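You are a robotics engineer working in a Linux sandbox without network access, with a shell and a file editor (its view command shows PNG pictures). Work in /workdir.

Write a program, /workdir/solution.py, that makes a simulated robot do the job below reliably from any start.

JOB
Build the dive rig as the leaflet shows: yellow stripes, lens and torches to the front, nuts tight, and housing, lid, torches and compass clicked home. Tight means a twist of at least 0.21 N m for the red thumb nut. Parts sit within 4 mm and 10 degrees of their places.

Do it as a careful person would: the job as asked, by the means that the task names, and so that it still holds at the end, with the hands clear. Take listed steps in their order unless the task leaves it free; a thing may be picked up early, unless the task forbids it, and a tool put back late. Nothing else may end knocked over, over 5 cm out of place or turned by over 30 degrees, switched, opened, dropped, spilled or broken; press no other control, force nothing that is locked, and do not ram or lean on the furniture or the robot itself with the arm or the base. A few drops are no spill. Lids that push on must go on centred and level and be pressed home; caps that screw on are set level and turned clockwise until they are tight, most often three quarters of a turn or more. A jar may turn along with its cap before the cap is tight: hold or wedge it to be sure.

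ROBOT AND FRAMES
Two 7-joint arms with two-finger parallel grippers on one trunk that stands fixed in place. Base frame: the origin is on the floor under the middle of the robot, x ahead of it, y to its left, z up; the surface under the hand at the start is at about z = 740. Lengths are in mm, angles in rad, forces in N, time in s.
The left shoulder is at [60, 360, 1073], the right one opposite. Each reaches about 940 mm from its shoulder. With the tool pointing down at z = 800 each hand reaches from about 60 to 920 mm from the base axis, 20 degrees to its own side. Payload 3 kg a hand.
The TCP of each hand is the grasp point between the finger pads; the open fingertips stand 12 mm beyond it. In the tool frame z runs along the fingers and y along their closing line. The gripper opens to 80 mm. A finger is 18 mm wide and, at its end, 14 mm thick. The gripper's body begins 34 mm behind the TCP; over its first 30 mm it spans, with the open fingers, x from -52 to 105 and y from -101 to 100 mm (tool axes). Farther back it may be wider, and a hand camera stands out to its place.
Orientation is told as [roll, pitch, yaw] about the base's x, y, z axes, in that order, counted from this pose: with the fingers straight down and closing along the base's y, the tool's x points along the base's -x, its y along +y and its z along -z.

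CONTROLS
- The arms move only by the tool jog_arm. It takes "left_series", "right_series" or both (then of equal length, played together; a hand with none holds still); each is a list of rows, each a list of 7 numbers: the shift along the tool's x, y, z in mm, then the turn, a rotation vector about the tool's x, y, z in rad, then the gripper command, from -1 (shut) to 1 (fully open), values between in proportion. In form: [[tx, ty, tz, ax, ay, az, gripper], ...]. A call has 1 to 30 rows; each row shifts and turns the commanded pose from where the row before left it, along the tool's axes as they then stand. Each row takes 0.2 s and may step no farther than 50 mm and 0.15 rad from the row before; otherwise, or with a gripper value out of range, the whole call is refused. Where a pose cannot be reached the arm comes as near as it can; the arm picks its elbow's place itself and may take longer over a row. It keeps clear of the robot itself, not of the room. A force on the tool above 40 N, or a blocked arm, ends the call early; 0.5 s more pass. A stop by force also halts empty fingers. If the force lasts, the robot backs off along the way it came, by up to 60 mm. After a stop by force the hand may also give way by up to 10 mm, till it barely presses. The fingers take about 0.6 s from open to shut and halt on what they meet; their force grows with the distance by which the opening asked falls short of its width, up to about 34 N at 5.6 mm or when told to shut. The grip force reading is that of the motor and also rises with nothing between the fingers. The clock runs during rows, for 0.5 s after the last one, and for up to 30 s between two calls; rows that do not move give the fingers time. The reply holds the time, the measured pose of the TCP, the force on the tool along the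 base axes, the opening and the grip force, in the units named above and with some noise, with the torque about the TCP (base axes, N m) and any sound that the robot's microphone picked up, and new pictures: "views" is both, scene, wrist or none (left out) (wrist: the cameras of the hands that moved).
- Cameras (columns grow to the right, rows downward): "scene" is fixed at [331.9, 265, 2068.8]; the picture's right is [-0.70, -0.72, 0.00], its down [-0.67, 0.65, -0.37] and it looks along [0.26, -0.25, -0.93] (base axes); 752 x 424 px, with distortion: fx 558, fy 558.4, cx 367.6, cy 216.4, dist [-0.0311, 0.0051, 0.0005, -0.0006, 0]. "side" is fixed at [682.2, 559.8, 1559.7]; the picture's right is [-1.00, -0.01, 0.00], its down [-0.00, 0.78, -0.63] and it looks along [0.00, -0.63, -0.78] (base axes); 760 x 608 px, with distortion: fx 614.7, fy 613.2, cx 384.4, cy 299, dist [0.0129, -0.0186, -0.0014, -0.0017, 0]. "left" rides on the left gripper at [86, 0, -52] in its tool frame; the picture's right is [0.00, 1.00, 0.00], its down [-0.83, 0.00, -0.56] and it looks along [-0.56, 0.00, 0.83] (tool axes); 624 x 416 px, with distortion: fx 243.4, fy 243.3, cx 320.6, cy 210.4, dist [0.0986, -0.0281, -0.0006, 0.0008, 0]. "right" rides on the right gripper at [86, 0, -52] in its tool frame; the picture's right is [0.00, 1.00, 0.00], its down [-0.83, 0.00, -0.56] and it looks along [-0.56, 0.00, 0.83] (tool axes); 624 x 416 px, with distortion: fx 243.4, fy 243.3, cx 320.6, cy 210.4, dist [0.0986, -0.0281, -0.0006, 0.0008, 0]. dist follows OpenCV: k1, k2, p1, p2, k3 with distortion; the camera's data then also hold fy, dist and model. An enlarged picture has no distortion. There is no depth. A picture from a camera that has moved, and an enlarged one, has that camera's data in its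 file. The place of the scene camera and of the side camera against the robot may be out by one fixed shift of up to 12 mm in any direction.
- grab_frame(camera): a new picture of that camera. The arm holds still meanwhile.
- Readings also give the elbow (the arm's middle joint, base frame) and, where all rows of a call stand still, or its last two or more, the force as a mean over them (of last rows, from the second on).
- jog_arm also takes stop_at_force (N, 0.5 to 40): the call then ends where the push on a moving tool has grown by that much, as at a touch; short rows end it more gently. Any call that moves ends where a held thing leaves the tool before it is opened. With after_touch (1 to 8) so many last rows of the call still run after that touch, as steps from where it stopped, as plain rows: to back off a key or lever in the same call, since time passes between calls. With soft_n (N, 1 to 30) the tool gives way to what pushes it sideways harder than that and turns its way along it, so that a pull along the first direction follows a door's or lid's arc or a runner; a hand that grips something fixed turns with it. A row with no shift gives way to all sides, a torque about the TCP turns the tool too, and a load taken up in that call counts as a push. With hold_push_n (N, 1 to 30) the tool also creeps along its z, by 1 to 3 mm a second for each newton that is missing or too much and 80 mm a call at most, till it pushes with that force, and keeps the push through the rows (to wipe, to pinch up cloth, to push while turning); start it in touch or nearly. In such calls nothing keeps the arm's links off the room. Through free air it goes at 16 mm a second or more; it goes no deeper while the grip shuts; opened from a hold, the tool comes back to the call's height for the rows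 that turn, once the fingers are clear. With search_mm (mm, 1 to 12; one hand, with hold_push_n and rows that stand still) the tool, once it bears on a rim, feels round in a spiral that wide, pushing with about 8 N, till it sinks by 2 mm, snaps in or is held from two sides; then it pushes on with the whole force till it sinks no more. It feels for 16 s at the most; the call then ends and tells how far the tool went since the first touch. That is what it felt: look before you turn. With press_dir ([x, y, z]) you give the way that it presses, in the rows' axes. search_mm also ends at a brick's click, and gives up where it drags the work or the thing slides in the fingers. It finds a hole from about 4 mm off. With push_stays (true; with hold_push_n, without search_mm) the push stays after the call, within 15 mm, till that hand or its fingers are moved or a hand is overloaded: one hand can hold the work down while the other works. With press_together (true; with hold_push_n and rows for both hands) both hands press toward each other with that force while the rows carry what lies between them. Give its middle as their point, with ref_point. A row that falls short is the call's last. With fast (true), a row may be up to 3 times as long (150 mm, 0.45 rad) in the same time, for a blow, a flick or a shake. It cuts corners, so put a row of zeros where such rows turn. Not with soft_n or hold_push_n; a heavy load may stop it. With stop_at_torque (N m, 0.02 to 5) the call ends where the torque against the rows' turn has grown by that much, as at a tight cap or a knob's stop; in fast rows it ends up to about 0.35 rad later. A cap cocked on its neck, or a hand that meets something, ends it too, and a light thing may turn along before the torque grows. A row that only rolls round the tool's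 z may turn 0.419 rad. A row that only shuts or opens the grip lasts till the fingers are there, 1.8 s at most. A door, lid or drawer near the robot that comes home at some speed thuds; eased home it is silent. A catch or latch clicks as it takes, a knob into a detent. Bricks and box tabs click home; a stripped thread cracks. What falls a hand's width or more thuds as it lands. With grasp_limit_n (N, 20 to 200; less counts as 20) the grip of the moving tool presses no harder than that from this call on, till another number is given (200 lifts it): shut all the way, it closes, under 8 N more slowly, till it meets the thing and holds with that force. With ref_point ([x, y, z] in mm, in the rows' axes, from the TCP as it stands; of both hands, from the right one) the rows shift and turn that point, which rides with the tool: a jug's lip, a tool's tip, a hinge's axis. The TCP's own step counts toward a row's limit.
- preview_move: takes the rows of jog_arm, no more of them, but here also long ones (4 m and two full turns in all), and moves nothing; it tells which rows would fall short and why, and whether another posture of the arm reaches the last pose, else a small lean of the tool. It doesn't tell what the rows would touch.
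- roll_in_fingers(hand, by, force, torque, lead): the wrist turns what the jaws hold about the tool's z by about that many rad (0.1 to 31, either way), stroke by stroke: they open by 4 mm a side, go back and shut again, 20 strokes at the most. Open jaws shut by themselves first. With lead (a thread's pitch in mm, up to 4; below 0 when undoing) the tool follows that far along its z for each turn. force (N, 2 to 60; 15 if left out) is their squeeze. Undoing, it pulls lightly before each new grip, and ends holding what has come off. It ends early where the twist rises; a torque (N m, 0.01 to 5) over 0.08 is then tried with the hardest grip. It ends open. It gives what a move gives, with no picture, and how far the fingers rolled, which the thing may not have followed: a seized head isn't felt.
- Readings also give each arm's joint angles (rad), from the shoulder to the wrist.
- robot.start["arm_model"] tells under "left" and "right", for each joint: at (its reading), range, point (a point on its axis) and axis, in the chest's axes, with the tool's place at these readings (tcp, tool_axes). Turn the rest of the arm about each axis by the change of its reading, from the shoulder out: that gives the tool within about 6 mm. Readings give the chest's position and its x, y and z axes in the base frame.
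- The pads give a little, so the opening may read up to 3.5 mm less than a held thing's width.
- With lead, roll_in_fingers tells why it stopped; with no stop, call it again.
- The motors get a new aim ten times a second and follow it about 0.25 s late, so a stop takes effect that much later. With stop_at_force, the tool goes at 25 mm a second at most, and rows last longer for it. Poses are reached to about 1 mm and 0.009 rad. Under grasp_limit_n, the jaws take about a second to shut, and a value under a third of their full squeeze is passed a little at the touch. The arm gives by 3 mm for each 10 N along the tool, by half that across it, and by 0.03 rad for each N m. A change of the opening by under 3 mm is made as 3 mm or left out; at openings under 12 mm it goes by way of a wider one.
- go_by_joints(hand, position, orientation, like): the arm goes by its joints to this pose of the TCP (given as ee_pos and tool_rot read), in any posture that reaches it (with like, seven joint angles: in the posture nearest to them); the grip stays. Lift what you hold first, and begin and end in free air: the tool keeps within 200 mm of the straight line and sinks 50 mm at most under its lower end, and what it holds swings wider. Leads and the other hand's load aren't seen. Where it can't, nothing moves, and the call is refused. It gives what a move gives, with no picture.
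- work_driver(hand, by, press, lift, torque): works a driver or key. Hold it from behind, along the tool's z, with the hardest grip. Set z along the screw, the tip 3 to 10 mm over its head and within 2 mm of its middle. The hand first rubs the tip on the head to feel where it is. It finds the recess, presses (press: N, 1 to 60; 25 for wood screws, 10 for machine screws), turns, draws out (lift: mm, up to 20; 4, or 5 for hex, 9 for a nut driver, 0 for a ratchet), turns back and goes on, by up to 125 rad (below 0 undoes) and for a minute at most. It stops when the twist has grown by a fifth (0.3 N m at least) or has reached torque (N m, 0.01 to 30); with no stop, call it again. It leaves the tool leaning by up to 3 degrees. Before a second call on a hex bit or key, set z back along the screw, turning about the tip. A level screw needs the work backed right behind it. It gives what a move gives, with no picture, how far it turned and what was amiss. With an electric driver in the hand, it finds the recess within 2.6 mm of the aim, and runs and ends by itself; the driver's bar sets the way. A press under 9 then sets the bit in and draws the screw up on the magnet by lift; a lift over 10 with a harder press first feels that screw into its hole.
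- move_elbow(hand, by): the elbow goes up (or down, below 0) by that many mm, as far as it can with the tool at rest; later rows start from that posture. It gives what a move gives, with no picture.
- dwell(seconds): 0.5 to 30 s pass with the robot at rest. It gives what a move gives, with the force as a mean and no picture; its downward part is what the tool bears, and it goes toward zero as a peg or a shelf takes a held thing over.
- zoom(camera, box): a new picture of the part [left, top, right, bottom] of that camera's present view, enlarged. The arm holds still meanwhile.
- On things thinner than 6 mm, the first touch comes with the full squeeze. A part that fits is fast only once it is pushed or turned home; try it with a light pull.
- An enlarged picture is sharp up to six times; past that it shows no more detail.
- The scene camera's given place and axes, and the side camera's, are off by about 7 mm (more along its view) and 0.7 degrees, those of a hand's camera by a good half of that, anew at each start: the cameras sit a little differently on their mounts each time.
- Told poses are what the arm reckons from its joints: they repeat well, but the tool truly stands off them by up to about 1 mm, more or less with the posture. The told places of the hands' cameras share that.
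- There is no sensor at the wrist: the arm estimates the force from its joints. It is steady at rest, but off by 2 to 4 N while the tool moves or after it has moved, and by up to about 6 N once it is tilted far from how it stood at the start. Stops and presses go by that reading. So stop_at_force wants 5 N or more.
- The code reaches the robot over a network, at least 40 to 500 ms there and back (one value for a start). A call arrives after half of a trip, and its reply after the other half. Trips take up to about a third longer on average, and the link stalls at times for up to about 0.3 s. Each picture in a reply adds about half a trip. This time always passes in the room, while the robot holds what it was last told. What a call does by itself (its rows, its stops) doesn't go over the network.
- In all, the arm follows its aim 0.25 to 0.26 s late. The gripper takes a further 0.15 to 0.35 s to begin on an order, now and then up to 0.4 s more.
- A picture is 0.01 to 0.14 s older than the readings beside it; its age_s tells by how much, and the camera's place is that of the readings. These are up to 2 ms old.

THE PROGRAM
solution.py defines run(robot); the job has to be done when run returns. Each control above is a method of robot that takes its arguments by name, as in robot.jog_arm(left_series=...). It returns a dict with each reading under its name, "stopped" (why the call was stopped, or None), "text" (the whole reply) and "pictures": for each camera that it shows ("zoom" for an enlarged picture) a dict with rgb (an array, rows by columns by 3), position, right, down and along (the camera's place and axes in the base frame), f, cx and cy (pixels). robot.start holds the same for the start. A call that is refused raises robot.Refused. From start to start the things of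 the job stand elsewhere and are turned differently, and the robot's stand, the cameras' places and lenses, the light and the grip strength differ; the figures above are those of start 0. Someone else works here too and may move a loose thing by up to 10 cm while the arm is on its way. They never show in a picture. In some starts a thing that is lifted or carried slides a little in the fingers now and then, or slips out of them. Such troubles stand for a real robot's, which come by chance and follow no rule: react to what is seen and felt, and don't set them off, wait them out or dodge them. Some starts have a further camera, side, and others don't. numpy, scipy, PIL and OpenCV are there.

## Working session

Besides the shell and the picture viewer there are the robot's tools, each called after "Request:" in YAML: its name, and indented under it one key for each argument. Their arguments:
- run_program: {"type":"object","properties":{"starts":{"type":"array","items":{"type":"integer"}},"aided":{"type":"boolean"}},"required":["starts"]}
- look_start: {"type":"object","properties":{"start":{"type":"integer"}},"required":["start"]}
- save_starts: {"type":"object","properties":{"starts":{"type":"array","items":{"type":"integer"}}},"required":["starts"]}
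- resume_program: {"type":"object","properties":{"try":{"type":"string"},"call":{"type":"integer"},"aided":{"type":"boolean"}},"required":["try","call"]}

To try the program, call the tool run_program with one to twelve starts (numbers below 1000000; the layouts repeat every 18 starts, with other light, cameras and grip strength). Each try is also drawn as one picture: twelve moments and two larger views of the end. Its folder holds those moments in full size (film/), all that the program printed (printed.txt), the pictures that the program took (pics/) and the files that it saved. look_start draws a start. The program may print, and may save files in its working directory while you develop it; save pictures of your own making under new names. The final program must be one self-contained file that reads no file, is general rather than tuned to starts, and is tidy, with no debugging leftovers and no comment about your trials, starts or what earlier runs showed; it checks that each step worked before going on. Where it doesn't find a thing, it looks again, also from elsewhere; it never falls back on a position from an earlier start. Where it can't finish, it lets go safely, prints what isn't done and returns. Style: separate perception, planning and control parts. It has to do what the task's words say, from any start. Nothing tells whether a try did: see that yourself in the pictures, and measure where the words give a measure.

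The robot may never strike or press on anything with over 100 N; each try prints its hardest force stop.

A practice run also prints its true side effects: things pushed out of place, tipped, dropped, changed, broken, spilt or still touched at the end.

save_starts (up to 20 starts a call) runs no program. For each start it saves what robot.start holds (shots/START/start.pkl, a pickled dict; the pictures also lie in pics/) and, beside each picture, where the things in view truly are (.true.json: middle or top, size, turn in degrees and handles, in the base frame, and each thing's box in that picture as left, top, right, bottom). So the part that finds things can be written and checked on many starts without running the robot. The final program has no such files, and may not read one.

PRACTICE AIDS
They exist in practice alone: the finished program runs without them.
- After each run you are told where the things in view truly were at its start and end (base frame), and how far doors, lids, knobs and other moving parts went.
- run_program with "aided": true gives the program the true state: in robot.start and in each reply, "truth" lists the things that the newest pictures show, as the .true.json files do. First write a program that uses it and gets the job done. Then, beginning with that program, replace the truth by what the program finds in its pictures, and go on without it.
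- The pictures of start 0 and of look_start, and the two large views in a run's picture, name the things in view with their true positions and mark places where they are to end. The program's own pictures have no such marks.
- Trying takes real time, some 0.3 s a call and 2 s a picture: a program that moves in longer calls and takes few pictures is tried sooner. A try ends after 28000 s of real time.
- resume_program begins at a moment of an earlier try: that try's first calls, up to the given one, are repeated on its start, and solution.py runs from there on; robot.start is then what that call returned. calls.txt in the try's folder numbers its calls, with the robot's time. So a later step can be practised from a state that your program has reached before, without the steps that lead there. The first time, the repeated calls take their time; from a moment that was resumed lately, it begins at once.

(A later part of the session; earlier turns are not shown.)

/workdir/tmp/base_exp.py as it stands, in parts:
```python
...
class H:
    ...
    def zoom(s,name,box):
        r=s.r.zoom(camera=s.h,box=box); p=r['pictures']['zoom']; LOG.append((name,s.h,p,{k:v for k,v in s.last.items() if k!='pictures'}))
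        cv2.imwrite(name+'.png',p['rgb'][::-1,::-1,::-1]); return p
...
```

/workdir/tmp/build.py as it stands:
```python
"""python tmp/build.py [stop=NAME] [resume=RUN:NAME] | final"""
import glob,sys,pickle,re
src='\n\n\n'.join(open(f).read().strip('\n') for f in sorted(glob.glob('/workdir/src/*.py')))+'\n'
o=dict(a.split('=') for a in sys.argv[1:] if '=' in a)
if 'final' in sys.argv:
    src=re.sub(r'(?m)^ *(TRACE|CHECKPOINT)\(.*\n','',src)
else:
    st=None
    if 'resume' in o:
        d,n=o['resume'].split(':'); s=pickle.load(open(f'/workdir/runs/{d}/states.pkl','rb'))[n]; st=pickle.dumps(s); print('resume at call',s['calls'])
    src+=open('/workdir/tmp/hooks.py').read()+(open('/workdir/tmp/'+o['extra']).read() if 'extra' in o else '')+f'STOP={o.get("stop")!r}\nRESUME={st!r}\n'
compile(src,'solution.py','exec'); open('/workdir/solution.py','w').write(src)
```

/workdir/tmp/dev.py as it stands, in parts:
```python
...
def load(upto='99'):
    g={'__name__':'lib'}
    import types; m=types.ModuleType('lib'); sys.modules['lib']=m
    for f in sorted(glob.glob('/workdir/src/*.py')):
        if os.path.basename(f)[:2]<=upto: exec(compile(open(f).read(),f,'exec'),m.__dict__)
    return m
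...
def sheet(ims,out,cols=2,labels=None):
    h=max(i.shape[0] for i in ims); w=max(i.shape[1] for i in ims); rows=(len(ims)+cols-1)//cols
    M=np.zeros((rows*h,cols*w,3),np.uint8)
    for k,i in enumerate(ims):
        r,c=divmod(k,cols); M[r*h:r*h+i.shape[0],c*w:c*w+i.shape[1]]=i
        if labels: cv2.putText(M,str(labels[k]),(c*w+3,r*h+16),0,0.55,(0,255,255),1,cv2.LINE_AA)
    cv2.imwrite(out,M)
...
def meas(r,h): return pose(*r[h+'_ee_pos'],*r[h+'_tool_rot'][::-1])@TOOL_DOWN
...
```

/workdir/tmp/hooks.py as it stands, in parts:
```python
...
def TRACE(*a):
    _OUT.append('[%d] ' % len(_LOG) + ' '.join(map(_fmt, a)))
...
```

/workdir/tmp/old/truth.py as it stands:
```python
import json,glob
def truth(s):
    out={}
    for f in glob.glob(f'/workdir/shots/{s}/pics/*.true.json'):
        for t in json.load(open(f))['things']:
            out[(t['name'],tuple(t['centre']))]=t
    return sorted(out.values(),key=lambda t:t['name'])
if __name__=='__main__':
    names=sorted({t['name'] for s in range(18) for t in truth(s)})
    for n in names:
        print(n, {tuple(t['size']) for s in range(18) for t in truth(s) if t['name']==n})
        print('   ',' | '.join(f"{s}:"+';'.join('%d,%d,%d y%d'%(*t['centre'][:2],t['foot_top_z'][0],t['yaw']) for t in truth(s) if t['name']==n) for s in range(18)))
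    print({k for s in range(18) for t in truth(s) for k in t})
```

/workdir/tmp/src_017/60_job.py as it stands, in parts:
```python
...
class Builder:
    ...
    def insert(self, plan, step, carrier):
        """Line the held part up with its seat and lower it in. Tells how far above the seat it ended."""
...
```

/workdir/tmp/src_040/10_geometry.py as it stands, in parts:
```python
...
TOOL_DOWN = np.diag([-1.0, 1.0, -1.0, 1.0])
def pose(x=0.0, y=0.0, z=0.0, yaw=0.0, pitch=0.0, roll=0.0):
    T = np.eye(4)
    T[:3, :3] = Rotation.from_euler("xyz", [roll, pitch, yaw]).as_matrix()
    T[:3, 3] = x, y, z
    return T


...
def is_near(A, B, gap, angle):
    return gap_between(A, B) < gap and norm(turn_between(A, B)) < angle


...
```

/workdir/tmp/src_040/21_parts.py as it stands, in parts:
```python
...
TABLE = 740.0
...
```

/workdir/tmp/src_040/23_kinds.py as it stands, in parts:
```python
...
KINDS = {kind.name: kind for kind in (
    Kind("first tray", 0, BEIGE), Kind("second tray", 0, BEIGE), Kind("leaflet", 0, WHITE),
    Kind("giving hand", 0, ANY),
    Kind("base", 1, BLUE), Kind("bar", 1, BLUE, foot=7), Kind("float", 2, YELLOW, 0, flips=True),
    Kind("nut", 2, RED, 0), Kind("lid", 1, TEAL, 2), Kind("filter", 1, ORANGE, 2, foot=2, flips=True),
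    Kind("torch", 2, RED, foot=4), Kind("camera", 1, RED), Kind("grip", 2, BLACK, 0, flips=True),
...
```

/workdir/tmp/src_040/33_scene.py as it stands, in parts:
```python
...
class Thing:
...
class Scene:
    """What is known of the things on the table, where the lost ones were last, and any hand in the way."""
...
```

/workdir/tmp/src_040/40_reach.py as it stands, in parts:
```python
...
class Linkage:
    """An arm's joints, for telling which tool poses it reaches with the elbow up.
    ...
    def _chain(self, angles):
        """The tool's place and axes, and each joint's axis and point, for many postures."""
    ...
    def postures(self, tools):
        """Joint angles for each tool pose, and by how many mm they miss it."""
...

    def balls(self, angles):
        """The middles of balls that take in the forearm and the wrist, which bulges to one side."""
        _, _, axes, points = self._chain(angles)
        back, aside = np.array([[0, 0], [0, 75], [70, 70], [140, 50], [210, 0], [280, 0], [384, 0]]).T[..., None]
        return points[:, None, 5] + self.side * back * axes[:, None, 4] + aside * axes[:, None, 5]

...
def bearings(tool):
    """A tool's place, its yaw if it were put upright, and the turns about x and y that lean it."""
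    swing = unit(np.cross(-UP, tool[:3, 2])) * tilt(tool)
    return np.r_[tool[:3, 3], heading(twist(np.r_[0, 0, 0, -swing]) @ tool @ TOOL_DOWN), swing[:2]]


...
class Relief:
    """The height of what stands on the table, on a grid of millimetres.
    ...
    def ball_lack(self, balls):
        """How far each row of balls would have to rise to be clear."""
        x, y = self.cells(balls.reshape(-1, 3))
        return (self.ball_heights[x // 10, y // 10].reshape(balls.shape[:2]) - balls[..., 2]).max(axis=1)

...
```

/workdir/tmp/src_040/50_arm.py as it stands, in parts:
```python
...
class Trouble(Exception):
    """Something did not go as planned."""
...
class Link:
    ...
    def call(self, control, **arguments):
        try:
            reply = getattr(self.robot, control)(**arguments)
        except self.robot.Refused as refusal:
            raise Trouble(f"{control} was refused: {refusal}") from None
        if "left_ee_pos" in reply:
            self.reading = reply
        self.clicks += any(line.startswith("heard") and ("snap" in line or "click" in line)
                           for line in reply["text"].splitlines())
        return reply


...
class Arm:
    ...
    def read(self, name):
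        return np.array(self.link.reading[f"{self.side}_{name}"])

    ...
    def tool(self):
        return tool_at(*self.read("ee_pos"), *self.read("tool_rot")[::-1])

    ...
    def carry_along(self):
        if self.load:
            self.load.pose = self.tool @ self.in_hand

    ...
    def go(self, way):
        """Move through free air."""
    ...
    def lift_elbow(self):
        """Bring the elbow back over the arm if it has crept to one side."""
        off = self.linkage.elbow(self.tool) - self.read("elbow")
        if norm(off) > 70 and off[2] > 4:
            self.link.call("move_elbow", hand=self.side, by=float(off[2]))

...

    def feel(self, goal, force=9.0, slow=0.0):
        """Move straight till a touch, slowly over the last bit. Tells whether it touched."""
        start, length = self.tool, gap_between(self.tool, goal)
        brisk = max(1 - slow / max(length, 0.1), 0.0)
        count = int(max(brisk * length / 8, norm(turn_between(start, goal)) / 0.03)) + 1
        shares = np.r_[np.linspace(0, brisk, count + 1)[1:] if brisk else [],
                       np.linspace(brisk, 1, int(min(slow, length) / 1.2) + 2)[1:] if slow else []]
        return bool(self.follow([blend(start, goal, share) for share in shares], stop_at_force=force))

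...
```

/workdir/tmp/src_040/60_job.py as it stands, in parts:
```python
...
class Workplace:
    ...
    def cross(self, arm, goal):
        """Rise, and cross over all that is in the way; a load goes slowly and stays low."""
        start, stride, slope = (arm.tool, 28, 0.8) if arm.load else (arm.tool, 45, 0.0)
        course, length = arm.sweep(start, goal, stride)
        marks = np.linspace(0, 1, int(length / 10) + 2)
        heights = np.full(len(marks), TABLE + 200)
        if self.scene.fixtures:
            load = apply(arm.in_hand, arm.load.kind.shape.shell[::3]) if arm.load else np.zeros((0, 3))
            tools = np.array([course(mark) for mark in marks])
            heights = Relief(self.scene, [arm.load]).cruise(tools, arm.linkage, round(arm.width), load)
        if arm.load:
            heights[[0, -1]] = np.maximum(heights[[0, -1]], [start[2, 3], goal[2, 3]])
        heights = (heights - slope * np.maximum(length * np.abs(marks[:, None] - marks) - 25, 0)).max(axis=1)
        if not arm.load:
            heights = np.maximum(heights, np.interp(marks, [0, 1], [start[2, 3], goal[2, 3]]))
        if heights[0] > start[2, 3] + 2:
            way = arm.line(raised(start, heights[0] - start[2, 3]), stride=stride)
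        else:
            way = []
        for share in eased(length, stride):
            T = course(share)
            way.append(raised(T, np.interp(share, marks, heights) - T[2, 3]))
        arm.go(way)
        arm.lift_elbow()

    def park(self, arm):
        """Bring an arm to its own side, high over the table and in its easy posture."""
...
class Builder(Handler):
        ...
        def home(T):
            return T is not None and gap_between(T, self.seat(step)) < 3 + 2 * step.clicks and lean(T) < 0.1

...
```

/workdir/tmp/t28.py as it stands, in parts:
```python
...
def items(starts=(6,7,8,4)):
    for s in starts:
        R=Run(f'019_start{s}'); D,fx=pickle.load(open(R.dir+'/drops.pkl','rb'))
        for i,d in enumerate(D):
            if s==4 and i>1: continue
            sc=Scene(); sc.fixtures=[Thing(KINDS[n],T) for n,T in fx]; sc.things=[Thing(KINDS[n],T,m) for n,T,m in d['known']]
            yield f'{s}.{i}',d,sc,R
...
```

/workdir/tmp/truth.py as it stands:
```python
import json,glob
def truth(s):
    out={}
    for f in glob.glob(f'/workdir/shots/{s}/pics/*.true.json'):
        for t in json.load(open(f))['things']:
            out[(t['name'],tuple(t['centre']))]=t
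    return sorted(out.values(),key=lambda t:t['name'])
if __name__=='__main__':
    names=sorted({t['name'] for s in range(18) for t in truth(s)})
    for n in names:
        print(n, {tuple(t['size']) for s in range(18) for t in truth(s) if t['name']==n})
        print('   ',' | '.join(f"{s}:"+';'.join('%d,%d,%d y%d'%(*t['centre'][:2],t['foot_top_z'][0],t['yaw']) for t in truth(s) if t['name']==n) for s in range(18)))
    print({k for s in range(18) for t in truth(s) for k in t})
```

```bash
cd /workdir && grep -n "def pose" -A8 src/10_geometry.py; grep -n "TOOL_DOWN =" src/*.py; sed -n '1,68p' src/22_hand.py; grep -n "unwind\|go_by_joints" src/*.py; sed -n '1,30p' src/00_head.py; sed -n '660,674p' runs/039_start69/calls.txt | paste - - -; ls runs/039_start69/pics | head -8; tail -12 src/60_job.py; cat tmp/lint.py | head -40
```

```text
9:def pose(x=0.0, y=0.0, z=0.0, yaw=0.0, pitch=0.0, roll=0.0):
10-    T = np.eye(4)
11-    T[:3, :3] = Rotation.from_euler("xyz", [roll, pitch, yaw]).as_matrix()
12-    T[:3, 3] = x, y, z
13-    return T
14-
15-
16-def twist(step):
17-    """The pose for a shift (first three numbers) and a rotation vector."""
src/10_geometry.py:6:TOOL_DOWN = np.diag([-1.0, 1.0, -1.0, 1.0])


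# ----------------------------------------------------------------------------
# Models: the hand, in the tool frame
# ----------------------------------------------------------------------------

CAMERA_MOUNT = pose(86.4, 0, -52, yaw=pi / 2, roll=-0.5975)

# Edges of the pad and of the link of one finger, with y from the pad's face.
FINGER_EDGES = np.array([
    [[8.64, 1.57, 10.30], [8.74, 8.37, 10.36]], [[9.49, 9.35, 8.54], [9.60, 9.35, -4.76]],
    [[7.85, 7.93, -5.84], [-6.15, 7.91, -5.87]], [[-7.88, 7.42, -5.49], [-7.77, 0.93, -5.37]],
    [[-8.24, 0.17, -4.47], [-8.46, 0.16, 0.18]], [[9.74, 16.33, -7.01], [11.12, 27.14, -25.54]],
    [[9.84, 8.91, -7.50], [10.80, 16.09, -19.86]], [[-8.28, 8.72, -7.16], [-9.02, 14.29, -16.92]]])
PAD_EDGES = 5


def finger_wire(opening):
    lines = []
    for number, (a, b) in enumerate(FINGER_EDGES + [0, opening / 2, 0]):
        colour = BLACK if number < PAD_EDGES else ANY
        lines += [(a, b, colour), (b * [1, -1, 1], a * [1, -1, 1], colour)]
    return Wire(lines, [1.0, 0.0, -1.0])


def finger_solids(opening):
    """Pad, link and carrier of both fingers."""
    solids = []
    for side in (pose(), pose(yaw=pi)):
        face = side @ pose(y=opening / 2)
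        solids += [slab(ANY, (18.4, 14.6), (-4.8, 12), at=face @ pose(y=7.1)),
                   slab(ANY, (19, 8), (-26, 1), at=face @ pose(y=11.7, z=-3.5, roll=0.535)),
                   slab(ANY, (20, 16), (-36, -21), at=face @ pose(y=23))]
    return solids


@lru_cache(maxsize=None)
def finger_shape(opening):
    return Shape(finger_solids(opening), spacing=20)


# Palm, its thick middle, plug, camera, the camera's bracket, flange and wrist.
HAND_SOLIDS = [
    slab(ANY, (40, 203), (-100, -34), 8), slab(ANY, (64, 130), (-110, -62), 25),
    slab(ANY, (34, 38), (-82, -42), at=pose(-35)), slab(ANY, (35, 28), (-72, -34), at=pose(87.5)),
    slab(ANY, (70, 28), (-110, -58), at=pose(50)), slab(ANY, (96, 96), (-170, -110), 48),
    slab(ANY, (120, 120), (-280, -170), 60)]
SOLIDS["giving hand"] = HAND_SOLIDS + finger_solids(44)


@lru_cache(maxsize=None)
def hand_points():
    return np.concatenate([Shape(HAND_SOLIDS[:5], 3.2).shell, Shape(HAND_SOLIDS[5:], 5.0).shell])


@lru_cache(maxsize=None)
def finger_points(opening):
    return Shape(finger_solids(opening), 2.0).shell


@lru_cache(maxsize=None)
def hand_corners():
    """The points of the hand that stand out farthest ahead and sideways, each with a fourth number 1."""
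    points = np.concatenate([hand_points(), finger_points(12)])
    ways = [[np.cos(a), np.sin(a), z] for a in np.arange(16) * pi / 8 for z in (-0.5, 0, 0.5, 1, 2, 4)]
    corners = points[np.unique((points @ np.transpose(ways)).argmax(axis=0))]
    return np.c_[corners, np.ones(len(corners))]

src/50_arm.py:139:    def unwind(self, position):
src/50_arm.py:144:            TRACE("unwind", self.side, self.read("joint angles"), bool(self.load))
src/50_arm.py:145:            self.link.call("go_by_joints", hand=self.side, position=position.tolist(),
src/60_job.py:63:        arm.unwind(home[:3, 3])
"""Builds the dive rig of the leaflet with a two-armed robot.

Perception fits models of the parts to the pictures of the hands' cameras.
Planning picks an arm, a grasp and, where need be, a rest on the way to each seat.
Control carries the steps out in the leaflet's order, by sight and by touch, and
checks each of them: a part that slips or has been moved is looked for and taken again.
"""

from contextlib import suppress
from dataclasses import dataclass, field, replace
from functools import cached_property, lru_cache
from itertools import product

import cv2
import numpy as np
from numpy import pi
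from numpy.linalg import inv, norm
from scipy.ndimage import distance_transform_edt, gaussian_filter1d, grey_dilation
from scipy.spatial.transform import Rotation
660 1060.5 s grab_frame	661 1060.6 s zoom	662 1065.1 s jog_arm
663 1066.4 s move_elbow	664 1071.4 s jog_arm	665 1072.3 s jog_arm
666 1072.4 s grab_frame	667 1073.9 s jog_arm	668 1080.5 s jog_arm
669 1080.5 s grab_frame	670 1083.2 s jog_arm	671 1084.6 s jog_arm
672 1086.3 s jog_arm	673 1090.0 s jog_arm	674 1091.0 s jog_arm
000_left.json
000_left.png
000_right.json
000_right.png
000_scene.json
000_scene.png
000_side.json
000_side.png


def run(robot):
    builder = Builder(robot)
    try:
        builder.build()
    except Trouble as trouble:
        print(f"Stopping: {trouble}.")
    finally:
        builder.withdraw()
    missing = builder.not_done()
    print(f"Not done: {', '.join(missing)}." if missing else "The rig is built.")
import ast,re,collections
src=open('/workdir/solution.py').read(); tree=ast.parse(src)
words=collections.Counter(re.findall(r'[A-Za-z_]\w*',re.sub(r'(?s)""".*?"""','',src)))
for n in ast.walk(tree):
    if isinstance(n,(ast.FunctionDef,ast.ClassDef)) and words[n.name]<2 and not n.name.startswith('__'): print('unused def',n.name,n.lineno)
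    if isinstance(n,ast.alias) and words[(n.asname or n.name).split('.')[0]]<2: print('unused import',n.name)
    if isinstance(n,ast.FunctionDef):
        st={x.id for x in ast.walk(n) if isinstance(x,ast.Name) and isinstance(x.ctx,ast.Store)}|{a.arg for a in n.args.args}
        ld={x.id for x in ast.walk(n) if isinstance(x,ast.Name) and isinstance(x.ctx,ast.Load)}
        for v in st-ld-{'_','self'}: print('unused var',n.name,v,n.lineno)
for n in tree.body:
    if isinstance(n,ast.Assign):
        for x in ast.walk(n):
            if isinstance(x,ast.Name) and isinstance(x.ctx,ast.Store) and words[x.id]<2: print('unused global',x.id)
stores={x.attr for x in ast.walk(tree) if isinstance(x,ast.Attribute) and isinstance(x.ctx,ast.Store)}
for c in ast.walk(tree):
    if isinstance(c,ast.ClassDef):
        for b in c.body:
            if isinstance(b,ast.AnnAssign): stores.add(b.target.id)
            if isinstance(b,ast.Assign): stores|={x.id for x in ast.walk(b) if isinstance(x,ast.Name) and isinstance(x.ctx,ast.Store)}
loads={x.attr for x in ast.walk(tree) if isinstance(x,ast.Attribute) and isinstance(x.ctx,ast.Load)}
print('attrs never read',stores-loads)
L=src.split('\n')
print('long',[(i+1,len(l)) for i,l in enumerate(L) if len(l)>120]); print('lines',len(L), 'trail',[i+1 for i,l in enumerate(L) if l!=l.rstrip()])
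print('3blank',[i for i in range(len(L)-2) if not(L[i] or L[i+1] or L[i+2])])
print([ (i+1,l) for i,l in enumerate(L) if re.search(r'TRACE|CHECKPOINT|open\(|pickle|truth|print\(',l)])
```

```bash
cd /workdir && cat > solution.py <<'E'
def run(robot):
    print(robot.start["text"])
    for camera in ("scene", "side", "left"):
        robot.grab_frame(camera=camera)
    for position, orientation in (([600, -290, 880], [0, -0.75, 1.88]), ([430, -300, 960], [0, -0.65, 1.45])):
        try:
            print(robot.go_by_joints(hand="right", position=position, orientation=orientation)["text"])
            robot.grab_frame(camera="right")
            robot.zoom(camera="right", box=[170, 60, 470, 260])
        except robot.Refused as e:
            print(e)
E
```

```text
(no output)
```

Request:
resume_program:
  try: "039_start69"
  call: 670

```text
start 69: the program ran to its end; ended at 1090 s after 9 calls; force stops 0; side effects: none; picture: runs/043_start69/film.png
truly, at the start (base frame, mm): blue rig base middle [636.0, 36.0, 805.0], turned -132.0 degrees; steel trim weight middle [786.0, 120.0, 746.0], turned 11.0 degrees; black hand grip middle [795.0, 239.0, 786.0], turned -98.0 degrees; steel trim weight middle [674.0, 230.0, 750.0], turned 140.0 degrees; black hand grip middle [744.0, 196.0, 786.0], turned -2.0 degrees; white rig camera middle [635.0, 335.0, 766.0], turned -90.0 degrees; orange slide filter middle [585.0, 223.0, 766.0], turned -90.0 degrees; blue top bar middle [703.0, -362.0, 771.0], turned 8.0 degrees; yellow float middle [677.0, -138.0, 762.0], turned -179.0 degrees; yellow float middle [782.0, -119.0, 762.0], turned 166.0 degrees; open-top rig housing middle [698.0, 335.0, 763.0], turned -90.0 degrees; teal housing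 lid middle [573.0, 335.0, 752.0], turned -90.0 degrees; red thumb nut middle [623.0, -207.0, 752.0], turned -90.0 degrees; red thumb nut middle [623.0, -275.0, 752.0], turned -90.0 degrees; black dive torch middle [769.0, -213.0, 779.0], turned -90.0 degrees; black dive torch middle [769.0, -281.0, 779.0], turned -90.0 degrees
truly, at the end (base frame, mm): blue rig base middle [421.0, 1.0, 805.0], turned -91.0 degrees; steel trim weight middle [419.0, -91.0, 758.0], turned 40.0 degrees; black hand grip middle [419.0, -92.0, 806.0], turned -99.0 degrees; steel trim weight middle [422.0, 93.0, 758.0], turned -161.0 degrees; black hand grip middle [423.0, 92.0, 806.0], turned -3.0 degrees; white rig camera middle [425.0, 0.0, 778.0], turned -90.0 degrees; orange slide filter middle [402.0, 2.0, 785.0], turned -91.0 degrees; blue top bar middle [421.0, 1.0, 865.0], turned -91.0 degrees; yellow float middle [422.0, 47.0, 878.0], turned 179.0 degrees; yellow float middle [420.0, -45.0, 878.0], turned 119.0 degrees; open-top rig housing middle [420.0, 1.0, 771.0], turned -91.0 degrees; teal housing lid middle [425.0, 1.0, 798.0], turned -91.0 degrees; red thumb nut middle [419.0, -91.0, 864.0], turned -155.0 degrees; red thumb nut middle [422.0, 93.0, 864.0], turned -84.0 degrees; black dive torch middle [424.0, 135.0, 879.0], turned -91.0 degrees; black dive torch middle [554.0, 125.0, 755.0], turned -120.0 degrees
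eft_wrist_torque: [0.29, 0.18, 0.11]
left_width: 72.0
left_grip_force: 0.0
left_joint angles: [0.609, 0.777, 0.052, 1.759, -0.691, 1.216, -0.592]
left_elbow: [287.8, 196.0, 1241.1]
right_ee_pos: [420.3, -400.3, 1059.4]
right_tool_rot: [0.0, 0.002, -0.002]
right_ft_force: [1.6, -0.4, 1.9]
right_wrist_torque: [-0.08, 0.27, 0.04]
right_width: 36.8
right_grip_force: 0.0
right_joint angles: [0.215, -0.593, -0.307, 2.648, -0.194, 1.075, 0.052]
right_elbow: [-43.9, -407.8, 1379.0]
left joints allow a turn about the tool's z of: [3.142, -3.491]
the left forearm leant on something, up to 45 N
chest position: [0.1, -0.1, 1073.0]
chest axes: [[1.0, -0.0001, -0.0001], [0.0001, 1.0, 0.0001], [0.0001, -0.0001, 1.0]]
hardest press of base, trunk or arm so far: 44 N
stops so far: 1
stopped in row 10 (left hand): the arm was blocked (forearm on something outside); the commanded pose is now the measured one
t: 1087.0
left_ee_pos: [556.2, 103.2, 769.7]
left_tool_rot: [-0.089, 0.766, -1.737]
left_ft_force: [1.7, -1.6, -1.7]
left_wrist_torque: [0.38, 0.21, 0.24]
left_width: 72.0
left_grip_force: 0.0
left_joint angles: [0.609, 0.777, 0.052, 1.759, -0.691, 1.216, -0.593]
left_elbow: [287.8, 196.0, 1241.1]
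right_ee_pos: [600.0, -289.7, 879.7]
right_tool_rot: [0.003, -0.751, 1.88]
right_ft_force: [-0.6, -1.0, 0.9]
right_wrist_torque: [0.01, 0.01, -0.24]
right_width: 36.8
right_grip_force: 0.1
right_joint angles: [-0.976, 0.717, 0.974, 2.065, 0.147, 0.93, -2.033]
right_elbow: [253.0, -522.8, 1281.0]
the left forearm leant on something, up to 9 N
chest position: [0.1, -0.1, 1073.0]
chest axes: [[1.0, -0.0001, -0.0001], [0.0001, 1.0, 0.0001], [0.0001, -0.0001, 1.0]]
hardest press of base, trunk or arm so far: 44 N
stops so far: 1
t: 1089.7
left_ee_pos: [556.0, 103.5, 769.8]
left_tool_rot: [-0.089, 0.766, -1.737]
left_ft_force: [1.7, -1.2, -2.2]
left_wrist_torque: [0.49, 0.25, 0.1]
left_width: 72.0
left_grip_force: 0.2
left_joint angles: [0.609, 0.777, 0.052, 1.761, -0.691, 1.216, -0.592]
left_elbow: [287.0, 196.0, 1240.9]
right_ee_pos: [429.9, -299.7, 959.8]
right_tool_rot: [0.005, -0.648, 1.447]
right_ft_force: [-0.1, -0.7, 1.5]
right_wrist_torque: [0.1, 0.07, -0.11]
right_width: 36.8
right_grip_force: 0.0
right_joint angles: [-0.182, -0.316, 0.126, 2.763, 0.934, 0.908, -2.189]
right_elbow: [41.9, -345.8, 1399.2]
chest position: [-0.1, 0.0, 1073.0]
chest axes: [[1.0, -0.0001, 0.0], [0.0001, 1.0, 0.0], [0.0, 0.0, 1.0]]
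hardest press of base, trunk or arm so far: 44 N
stops so far: 1
```

```bash
cd /workdir && cp tmp/final_040.py solution.py; ls runs/043*/pics
```

```text
725_scene.json
725_scene.png
726_side.json
726_side.png
727_left.json
727_left.png
729_right.json
729_right.png
730_zoom.json
730_zoom.png
732_right.json
732_right.png
733_zoom.json
733_zoom.png
```

```bash
cd /workdir && python3 - <<'E'
import cv2,numpy as np,sys
sys.path.insert(0,'tmp')
from dev import sheet
P='runs/043_start69/pics/'
ims=[cv2.imread(P+n+'.png') for n in('725_scene','726_side','729_right','732_right')]
ims[2]=ims[2][::-1,::-1];ims[3]=ims[3][::-1,::-1]
sheet(ims,'tmp/probe69.png',2)
E
```

```text
(no output)
```

View /workdir/tmp/probe69.png

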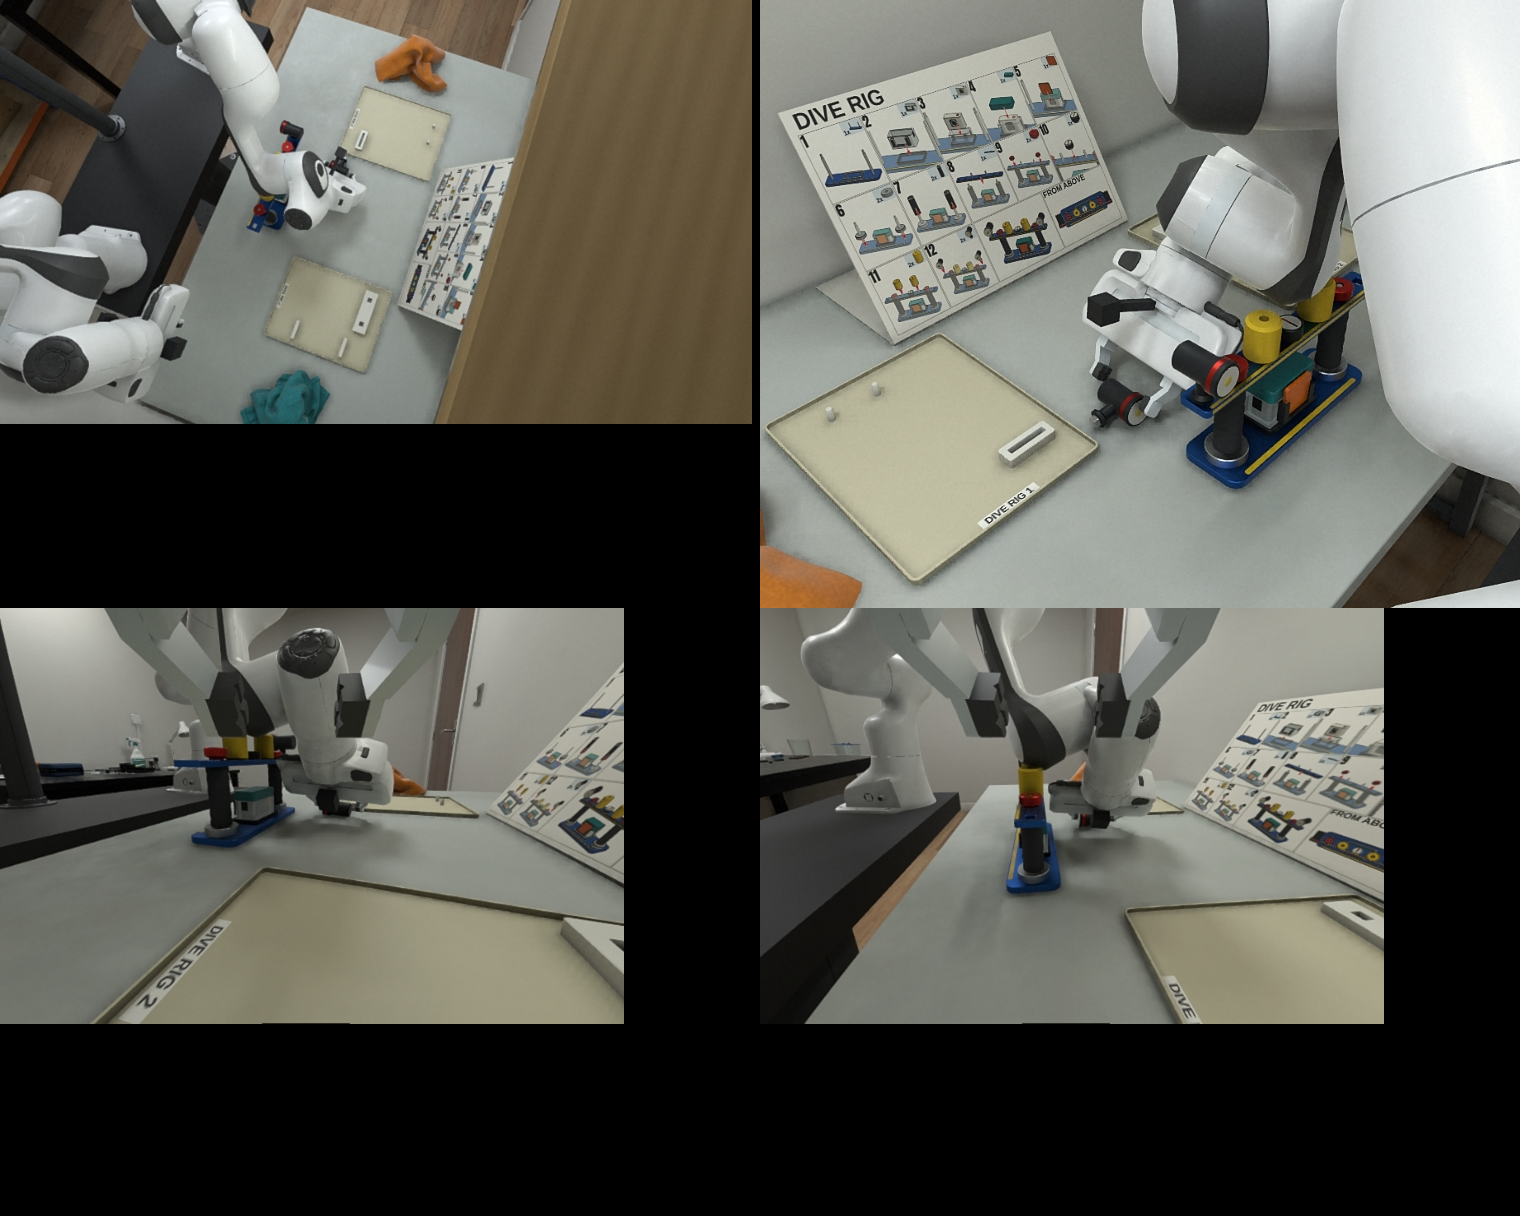

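```bash
cd /workdir && cat > tmp/t73.py <<'E'
import pickle,sys,os,json,numpy as np
sys.path.insert(0,'tmp')
from dev import *
np.set_printoptions(precision=2,suppress=True,linewidth=200)
D=pickle.load(open('tmp/readings.pkl','rb'))
def link(S,side):
    chest=pose(*S['chest position']); chest[:3,:3]=np.transpose(S['chest axes']); return Linkage(S['arm_model'][side],chest)
def draw(png,items):
    c=json.load(open(png[:-4]+'.json')); im=cv2.imread(png); R=np.array([c['right'],c['down'],c['along']])
    for L,a in items:
        for k,b in enumerate(L.balls(np.array([a]))[0]):
            p=R@(b-c['position'])
            if p[2]>50: cv2.circle(im,(int(c['f']*p[0]/p[2]+c['cx']),int(c['f']*p[1]/p[2]+c['cy'])),int(c['f']*Relief.BALL/p[2]),(0,0,255) if k in(1,2,3) else (0,200,0),1,cv2.LINE_AA)
    return im
S=D['runs/039_start69']['S']; Ll,Lr=link(S,'left'),link(S,'right')
print(Ll.axes,Lr.axes,sep='\n')
al=[0.609, 0.777, 0.052, 1.759, -0.691, 1.216, -0.592]; ar=[0.215, -0.593, -0.307, 2.648, -0.194, 1.075, 0.052]
P='runs/043_start69/pics/'
ims=[draw(P+'725_scene.png',[(Ll,al),(Lr,ar)]),draw(P+'726_side.png',[(Ll,al)]),draw(P+'732_right.png',[(Ll,al)])[::-1,::-1].copy(),
     draw('runs/039_start69/pics/000_scene.png',[(Ll,Ll.rest),(Lr,Lr.rest)])]
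sheet(ims,'tmp/balls.png',2)
E
python3 tmp/t73.py
```

```text
[[ 0.    0.   -1.  ]
 [ 0.11  0.99  0.  ]
 [ 0.04 -0.   -1.  ]
 [ 0.24  0.97  0.01]
 [-0.85  0.21  0.48]
 [ 0.24  0.97 -0.  ]
 [ 0.   -0.    1.  ]]
[[ 0.    0.    1.  ]
 [-0.17  0.99  0.  ]
 [ 0.08  0.01  1.  ]
 [-0.24  0.97  0.01]
 [ 0.77  0.2  -0.6 ]
 [-0.25  0.97 -0.  ]
 [-0.   -0.   -1.  ]]
```

View /workdir/tmp/balls.png

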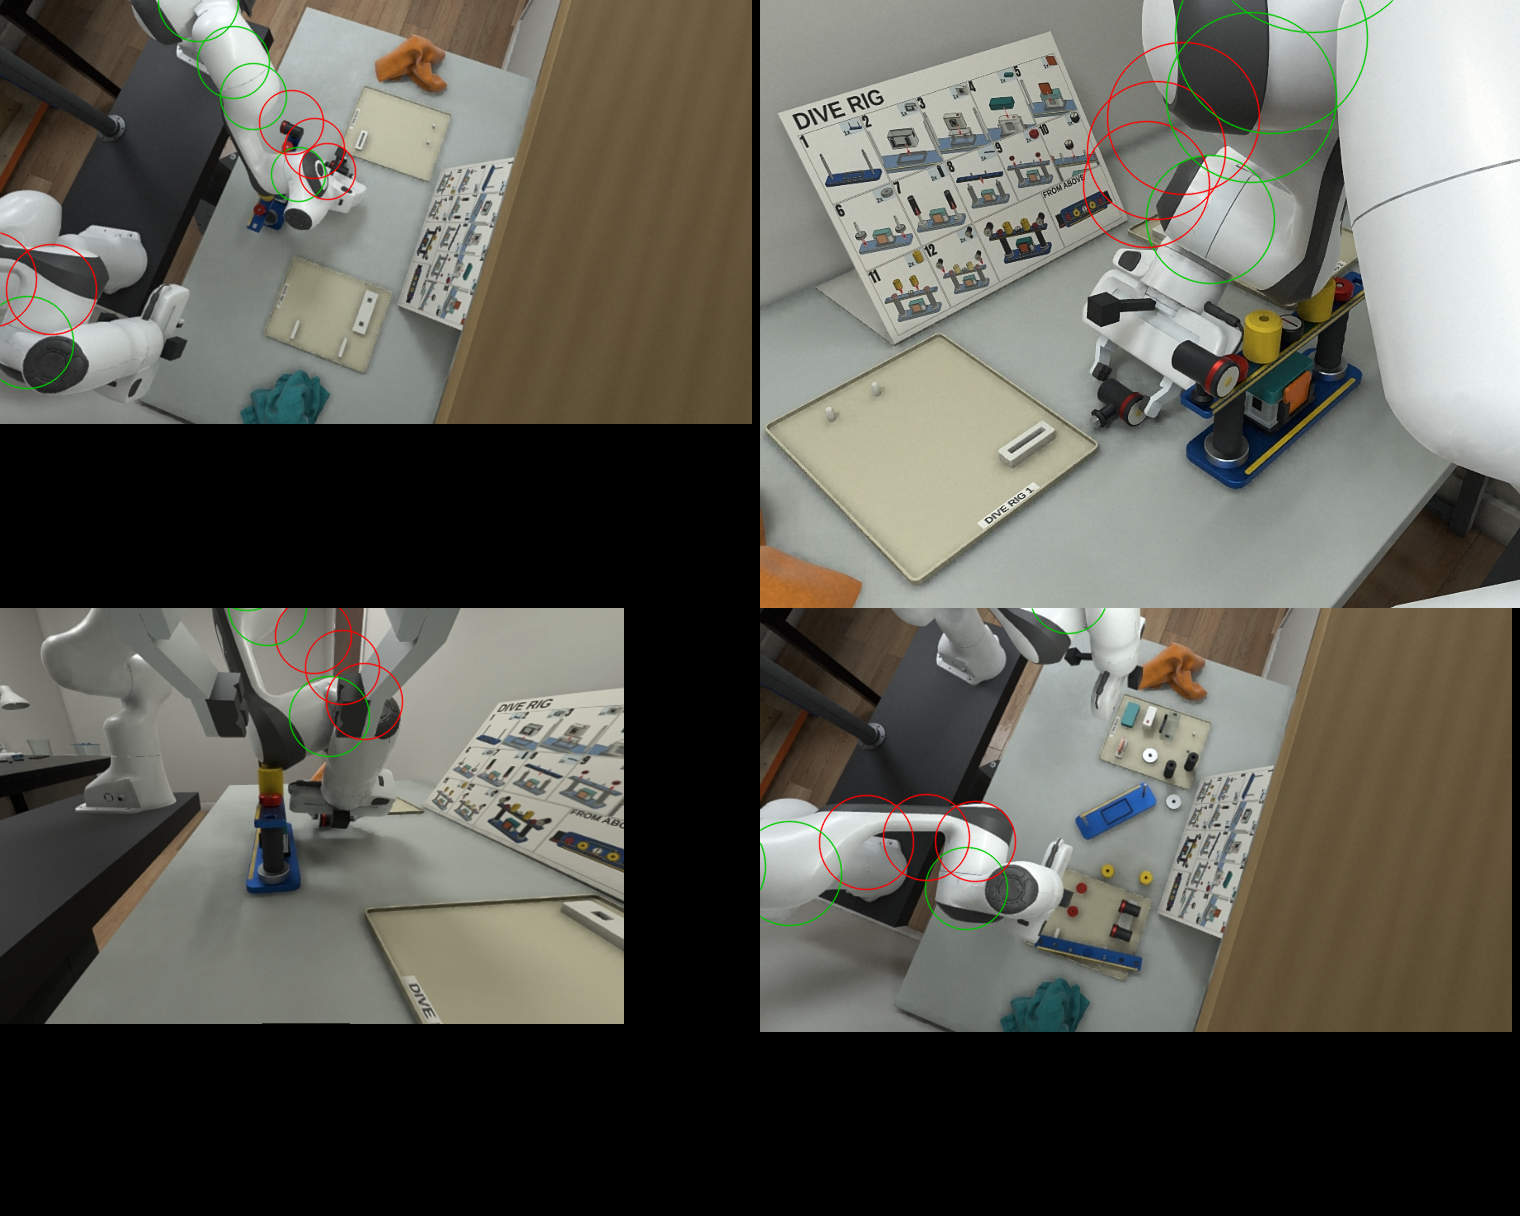

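```bash
cd /workdir && python3 - <<'E'
import re
def sub(f,a,b):
    s=open(f).read(); assert s.count(a)==1,(f,a,s.count(a)); open(f,'w').write(s.replace(a,b))
sub('src/40_reach.py','''    def balls(self, angles):
        """The middles of balls that take in the forearm and the wrist, which bulges to one side."""''',
'''    def swings_out(self, angles, tools):
        """For each tool pose, whether a straight way there from these angles puts the elbow out to the side.

        On such a way the first joint hardly turns, and the third one makes up for it.
        """
        lagging = self.postures(tools)[0]
        lagging[:, [0, 2]] += (angles[0] - lagging[:, :1]) * [1, -1]
        return self.side * (self._chain(lagging)[3][:, 3, 1] - self.points[0, 1]) > 45

    def balls(self, angles):
        """The middles of balls that take in the forearm and the wrist, which bulges towards the other arm."""''')
sub('src/40_reach.py','self.side * back * axes[:, None, 4] + aside * axes[:, None, 5]','self.side * (back * axes[:, None, 4] - aside * axes[:, None, 5])')
s=open('src/50_arm.py').read()
i=s.index('    def unwind(self, position):'); j=s.index('    def feel(self')
print(s[i:j])
s=s[:i]+'''    def go_by_joints(self, goal):
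        """Go through free air to a tool pose, in the easy posture for it."""
        self.fell_short = False
        TRACE("by joints", self.side, self.tool[:3, 3].round(), self.read("elbow"), goal[:3, 3].round(), bool(self.load))
        reply = self.link.call("go_by_joints", hand=self.side, position=goal[:3, 3].tolist(),
                               orientation=Rotation.from_matrix((goal @ TOOL_DOWN)[:3, :3]).as_euler("xyz").tolist(),
                               like=self.linkage.postures(goal[None])[0][0].tolist())
        self.carry_along()
        if not is_near(self.tool, goal, 10, 0.1):
            raise Trouble(f"the {self.side} arm did not get through ({reply['stopped']})")

    def unwind(self, goal):
        """Take up the easy posture for a tool pose, unless the arm is nearly in it."""
        if self.is_cramped or np.abs(self.read("joint angles") - self.linkage.postures(goal[None])[0]).max() > 0.8:
            self.go_by_joints(goal)

'''+s[j:]
open('src/50_arm.py','w').write(s)
sub('src/50_arm.py','''        self.clicks += any(line.startswith("heard") and ("snap" in line or "click" in line)
                           for line in reply["text"].splitlines())
''','''        lines = reply["text"].splitlines()
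        self.clicks += any(line.startswith("heard") and ("snap" in line or "click" in line) for line in lines)
        for line in lines:
            if " leant on " in line:
                print(f"Warning: {line}.")
''')
sub('src/60_job.py','''        arm.go(way)
        arm.lift_elbow()

    def park''','''        self.pass_along(arm, way)

    @staticmethod
    def pass_along(arm, way):
        """Follow a way, but end it by the joints where the elbow would swing out, for a wall may be there."""
        tools = np.array(way)
        swings = arm.linkage.swings_out(arm.read("joint angles"), tools) & (tools[:, 2, 3] > TABLE + 220)
        if swings[-1] and not arm.load:
            arm.go(way[:np.argmax(swings) + 1])
            arm.go_by_joints(way[-1])
        else:
            arm.go(way)
            arm.lift_elbow()

    def park''')
sub('src/60_job.py','arm.unwind(home[:3, 3])','arm.unwind(home)')
E
cat > tmp/t74.py <<'E'
import pickle,sys,os,numpy as np
sys.path.insert(0,'tmp')
from dev import *
np.set_printoptions(precision=2,suppress=True,linewidth=200)
D=pickle.load(open('tmp/readings.pkl','rb'))
def link(S,side):
    chest=pose(*S['chest position']); chest[:3,:3]=np.transpose(S['chest axes']); return Linkage(S['arm_model'][side],chest)
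for d,o in D.items():
    if int(os.path.basename(d)[:3])<28: continue
    sts=sorted(pickle.load(open(d+'/states.pkl','rb')).items(),key=lambda kv:kv[1]['calls']); L=link(o['S'],'left')
    if sts[0][1]['calls']>100: continue
    for (n,st),(n2,st2) in zip(sts,sts[1:]):
        if not st['fix']: continue
        R=[(i,r) for i,_,r,k in o['R'] if st['calls']<=i<st2['calls'] and r['left_ee_pos'][2]<1000]
        if not R: continue
        a=np.array([r['left_joint angles'] for i,r in R]); B=L.balls(a)
        if B[...,2].min()>1040: continue
        sc=Scene(); sc.fixtures=[Thing(KINDS[k],T) for k,T in st['fix']]; sc.things=[Thing(KINDS[k],T,m) for k,T,m in st['things']]
        room=-Relief(sc).ball_lack(B); k=room.argmin()
        if room[k]<35: print(os.path.basename(d),n,'->',n2,R[k][0],'room %.0f'%room[k],bearings(meas(R[k][1],'left')),'LEANT' if 'leant' in R[k][1]['text'] else '',flush=True)
E
timeout 560 python3 tmp/t74.py
```

```text
    def unwind(self, position):
        """Go by the joints to the easy posture for this place, unless the arm is nearly in it."""
        easy = self.linkage.postures(tool_at(*position)[None])[0][0]
        if self.is_cramped or np.abs(self.read("joint angles") - easy).max() > 0.8:
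            self.fell_short = False
            TRACE("unwind", self.side, self.read("joint angles"), bool(self.load))
            self.link.call("go_by_joints", hand=self.side, position=position.tolist(),
                           orientation=[0, 0, 0], like=easy.tolist())
            self.carry_along()


028_start39 T283 -> 7_grip 309 room 7 [607.5  113.8  818.3    0.     0.    -0.42] 
028_start41 T171 -> T209 207 room 25 [584.1  142.   755.2    0.15   0.04   0.02] 
028_start41 T209 -> 4_weight 209 room 27 [583.7  141.8  756.3    0.15   0.04   0.02] 
028_start41 T626 -> 12_float 649 room 15 [ 548.3  -103.6   757.4     3.02    0.04    0.3 ] 
028_start41 12_float -> 13_float 746 room 31 [623.6 -72.3 775.4  -0.    0.   -0. ] 
028_start42 T54 -> T95 80 room 32 [505.8  281.1  787.3   -0.55   0.63   0.59] 
028_start42 T220 -> 2_lid 246 room -14 [481.7  298.8  775.9   -1.05   0.87   0.5 ] 
028_start43 T121 -> 3_filter 141 room -23 [578.4   98.2  756.2   -2.84   0.12  -0.36] 
028_start44 T246 -> 3_filter 267 room 23 [487.1   97.   761.8    0.99  -0.32   0.4 ] 
028_start45 base -> 0_housing 34 room 34 [612.3    4.6  766.7    2.86  -0.07  -0.23] 
031_start50 2_lid -> 3_filter 115 room 26 [579.   295.7  760.2   -2.93   0.07  -0.32] 
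036_start38 T45 -> T66 63 room 20 [421.1  239.8  766.6   -2.1    0.21  -0.11] 
036_start38 T330 -> 7_grip 357 room 18 [422.4   91.8  843.2   -0.    -0.     0.53] 
036_start50 T194 -> 5_weight 214 room 17 [450.2   94.   769.     1.03  -0.32   0.21] 
037_start60 10_nut -> 11_compass 609 room 24 [480.7  301.5  758.5   -1.05   0.62   0.36] 
037_start61 T80 -> 1_camera 102 room 34 [780.7  340.5  823.3    3.14  -0.    -0.38] 
037_start62 2_lid -> 3_filter 141 room 27 [572.3  234.5  759.7   -1.57   0.38  -0.  ] 
037_start62 T171 -> 4_weight 191 room 27 [539.5   73.2  765.3   -0.81   0.21  -0.13] 
037_start63 base -> 0_housing 35 room 32 [612.5    2.6  766.8    2.86  -0.07  -0.23] 
037_start63 4_weight -> 5_weight 295 room 21 [560.8  147.3  753.2   -1.57   0.    -0.  ] 
037_start66 T480 -> 11_compass 502 room 19 [540.4  -93.6  756.1    3.07   0.03   0.31] 
037_start66 15_torch -> T1271 1266 room -3 [713.7   48.9  759.5   -1.95   0.67  -0.17] 
039_start66 11_compass -> T546 541 room 34 [ 616.1  -140.2   766.      2.62   -0.01   -0.  ] 
039_start66 T546 -> 12_float 570 room 30 [ 612.7  -137.3   765.6     0.51   -0.01    0.  ] 
039_start69 15_torch -> T670 669 room -21 [556.5  103.1  769.8   -1.7    0.77  -0.03] LEANT
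039_start69 T670 -> end 670 room -21 [556.1  103.4  769.5   -1.7    0.77  -0.03] LEANT
```

```bash
cd /workdir && python3 tmp/build.py final && python3 tmp/lint.py && diff tmp/final_040.py solution.py; python3 tmp/build.py
```

```text
attrs never read set()
long []
lines 2796 trail []
3blank []
[(2038, '                print(f"Warning: {line}.")'), (2754, '                print(f"Trying again: {trouble}.")'), (2791, '        print(f"Stopping: {trouble}.")'), (2795, '    print(f"Not done: {\', \'.join(missing)}." if missing else "The rig is built.")')]
1456a1457,1465
>     def swings_out(self, angles, tools):
>         """For each tool pose, whether a straight way there from these angles puts the elbow out to the side.
> 
>         On such a way the first joint hardly turns, and the third one makes up for it.
>         """
>         lagging = self.postures(tools)[0]
>         lagging[:, [0, 2]] += (angles[0] - lagging[:, :1]) * [1, -1]
>         return self.side * (self._chain(lagging)[3][:, 3, 1] - self.points[0, 1]) > 45
> 
1458c1467
<         """The middles of balls that take in the forearm and the wrist, which bulges to one side."""
---
>         """The middles of balls that take in the forearm and the wrist, which bulges towards the other arm."""
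1461c1470
<         return points[:, None, 5] + self.side * back * axes[:, None, 4] + aside * axes[:, None, 5]
---
>         return points[:, None, 5] + self.side * (back * axes[:, None, 4] - aside * axes[:, None, 5])
2025,2026c2034,2038
<         self.clicks += any(line.startswith("heard") and ("snap" in line or "click" in line)
<                            for line in reply["text"].splitlines())
---
>         lines = reply["text"].splitlines()
>         self.clicks += any(line.startswith("heard") and ("snap" in line or "click" in line) for line in lines)
>         for line in lines:
>             if " leant on " in line:
>                 print(f"Warning: {line}.")
2135,2142c2147,2160
<     def unwind(self, position):
<         """Go by the joints to the easy posture for this place, unless the arm is nearly in it."""
<         easy = self.linkage.postures(tool_at(*position)[None])[0][0]
<         if self.is_cramped or np.abs(self.read("joint angles") - easy).max() > 0.8:
<             self.fell_short = False
<             self.link.call("go_by_joints", hand=self.side, position=position.tolist(),
<                            orientation=[0, 0, 0], like=easy.tolist())
<             self.carry_along()
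---
>     def go_by_joints(self, goal):
>         """Go through free air to a tool pose, in the easy posture for it."""
>         self.fell_short = False
>         reply = self.link.call("go_by_joints", hand=self.side, position=goal[:3, 3].tolist(),
>                                orientation=Rotation.from_matrix((goal @ TOOL_DOWN)[:3, :3]).as_euler("xyz").tolist(),
>                                like=self.linkage.postures(goal[None])[0][0].tolist())
>         self.carry_along()
>         if not is_near(self.tool, goal, 10, 0.1):
>             raise Trouble(f"the {self.side} arm did not get through ({reply['stopped']})")
> 
>     def unwind(self, goal):
>         """Take up the easy posture for a tool pose, unless the arm is nearly in it."""
>         if self.is_cramped or np.abs(self.read("joint angles") - self.linkage.postures(goal[None])[0]).max() > 0.8:
>             self.go_by_joints(goal)
2251,2252c2269,2281
<         arm.go(way)
<         arm.lift_elbow()
---
>         self.pass_along(arm, way)
> 
>     @staticmethod
>     def pass_along(arm, way):
>         """Follow a way, but end it by the joints where the elbow would swing out, for a wall may be there."""
>         tools = np.array(way)
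>         swings = arm.linkage.swings_out(arm.read("joint angles"), tools) & (tools[:, 2, 3] > TABLE + 220)
>         if swings[-1] and not arm.load:
>             arm.go(way[:np.argmax(swings) + 1])
>             arm.go_by_joints(way[-1])
>         else:
>             arm.go(way)
>             arm.lift_elbow()
2263c2292
<         arm.unwind(home[:3, 3])
---
>         arm.unwind(home)
```

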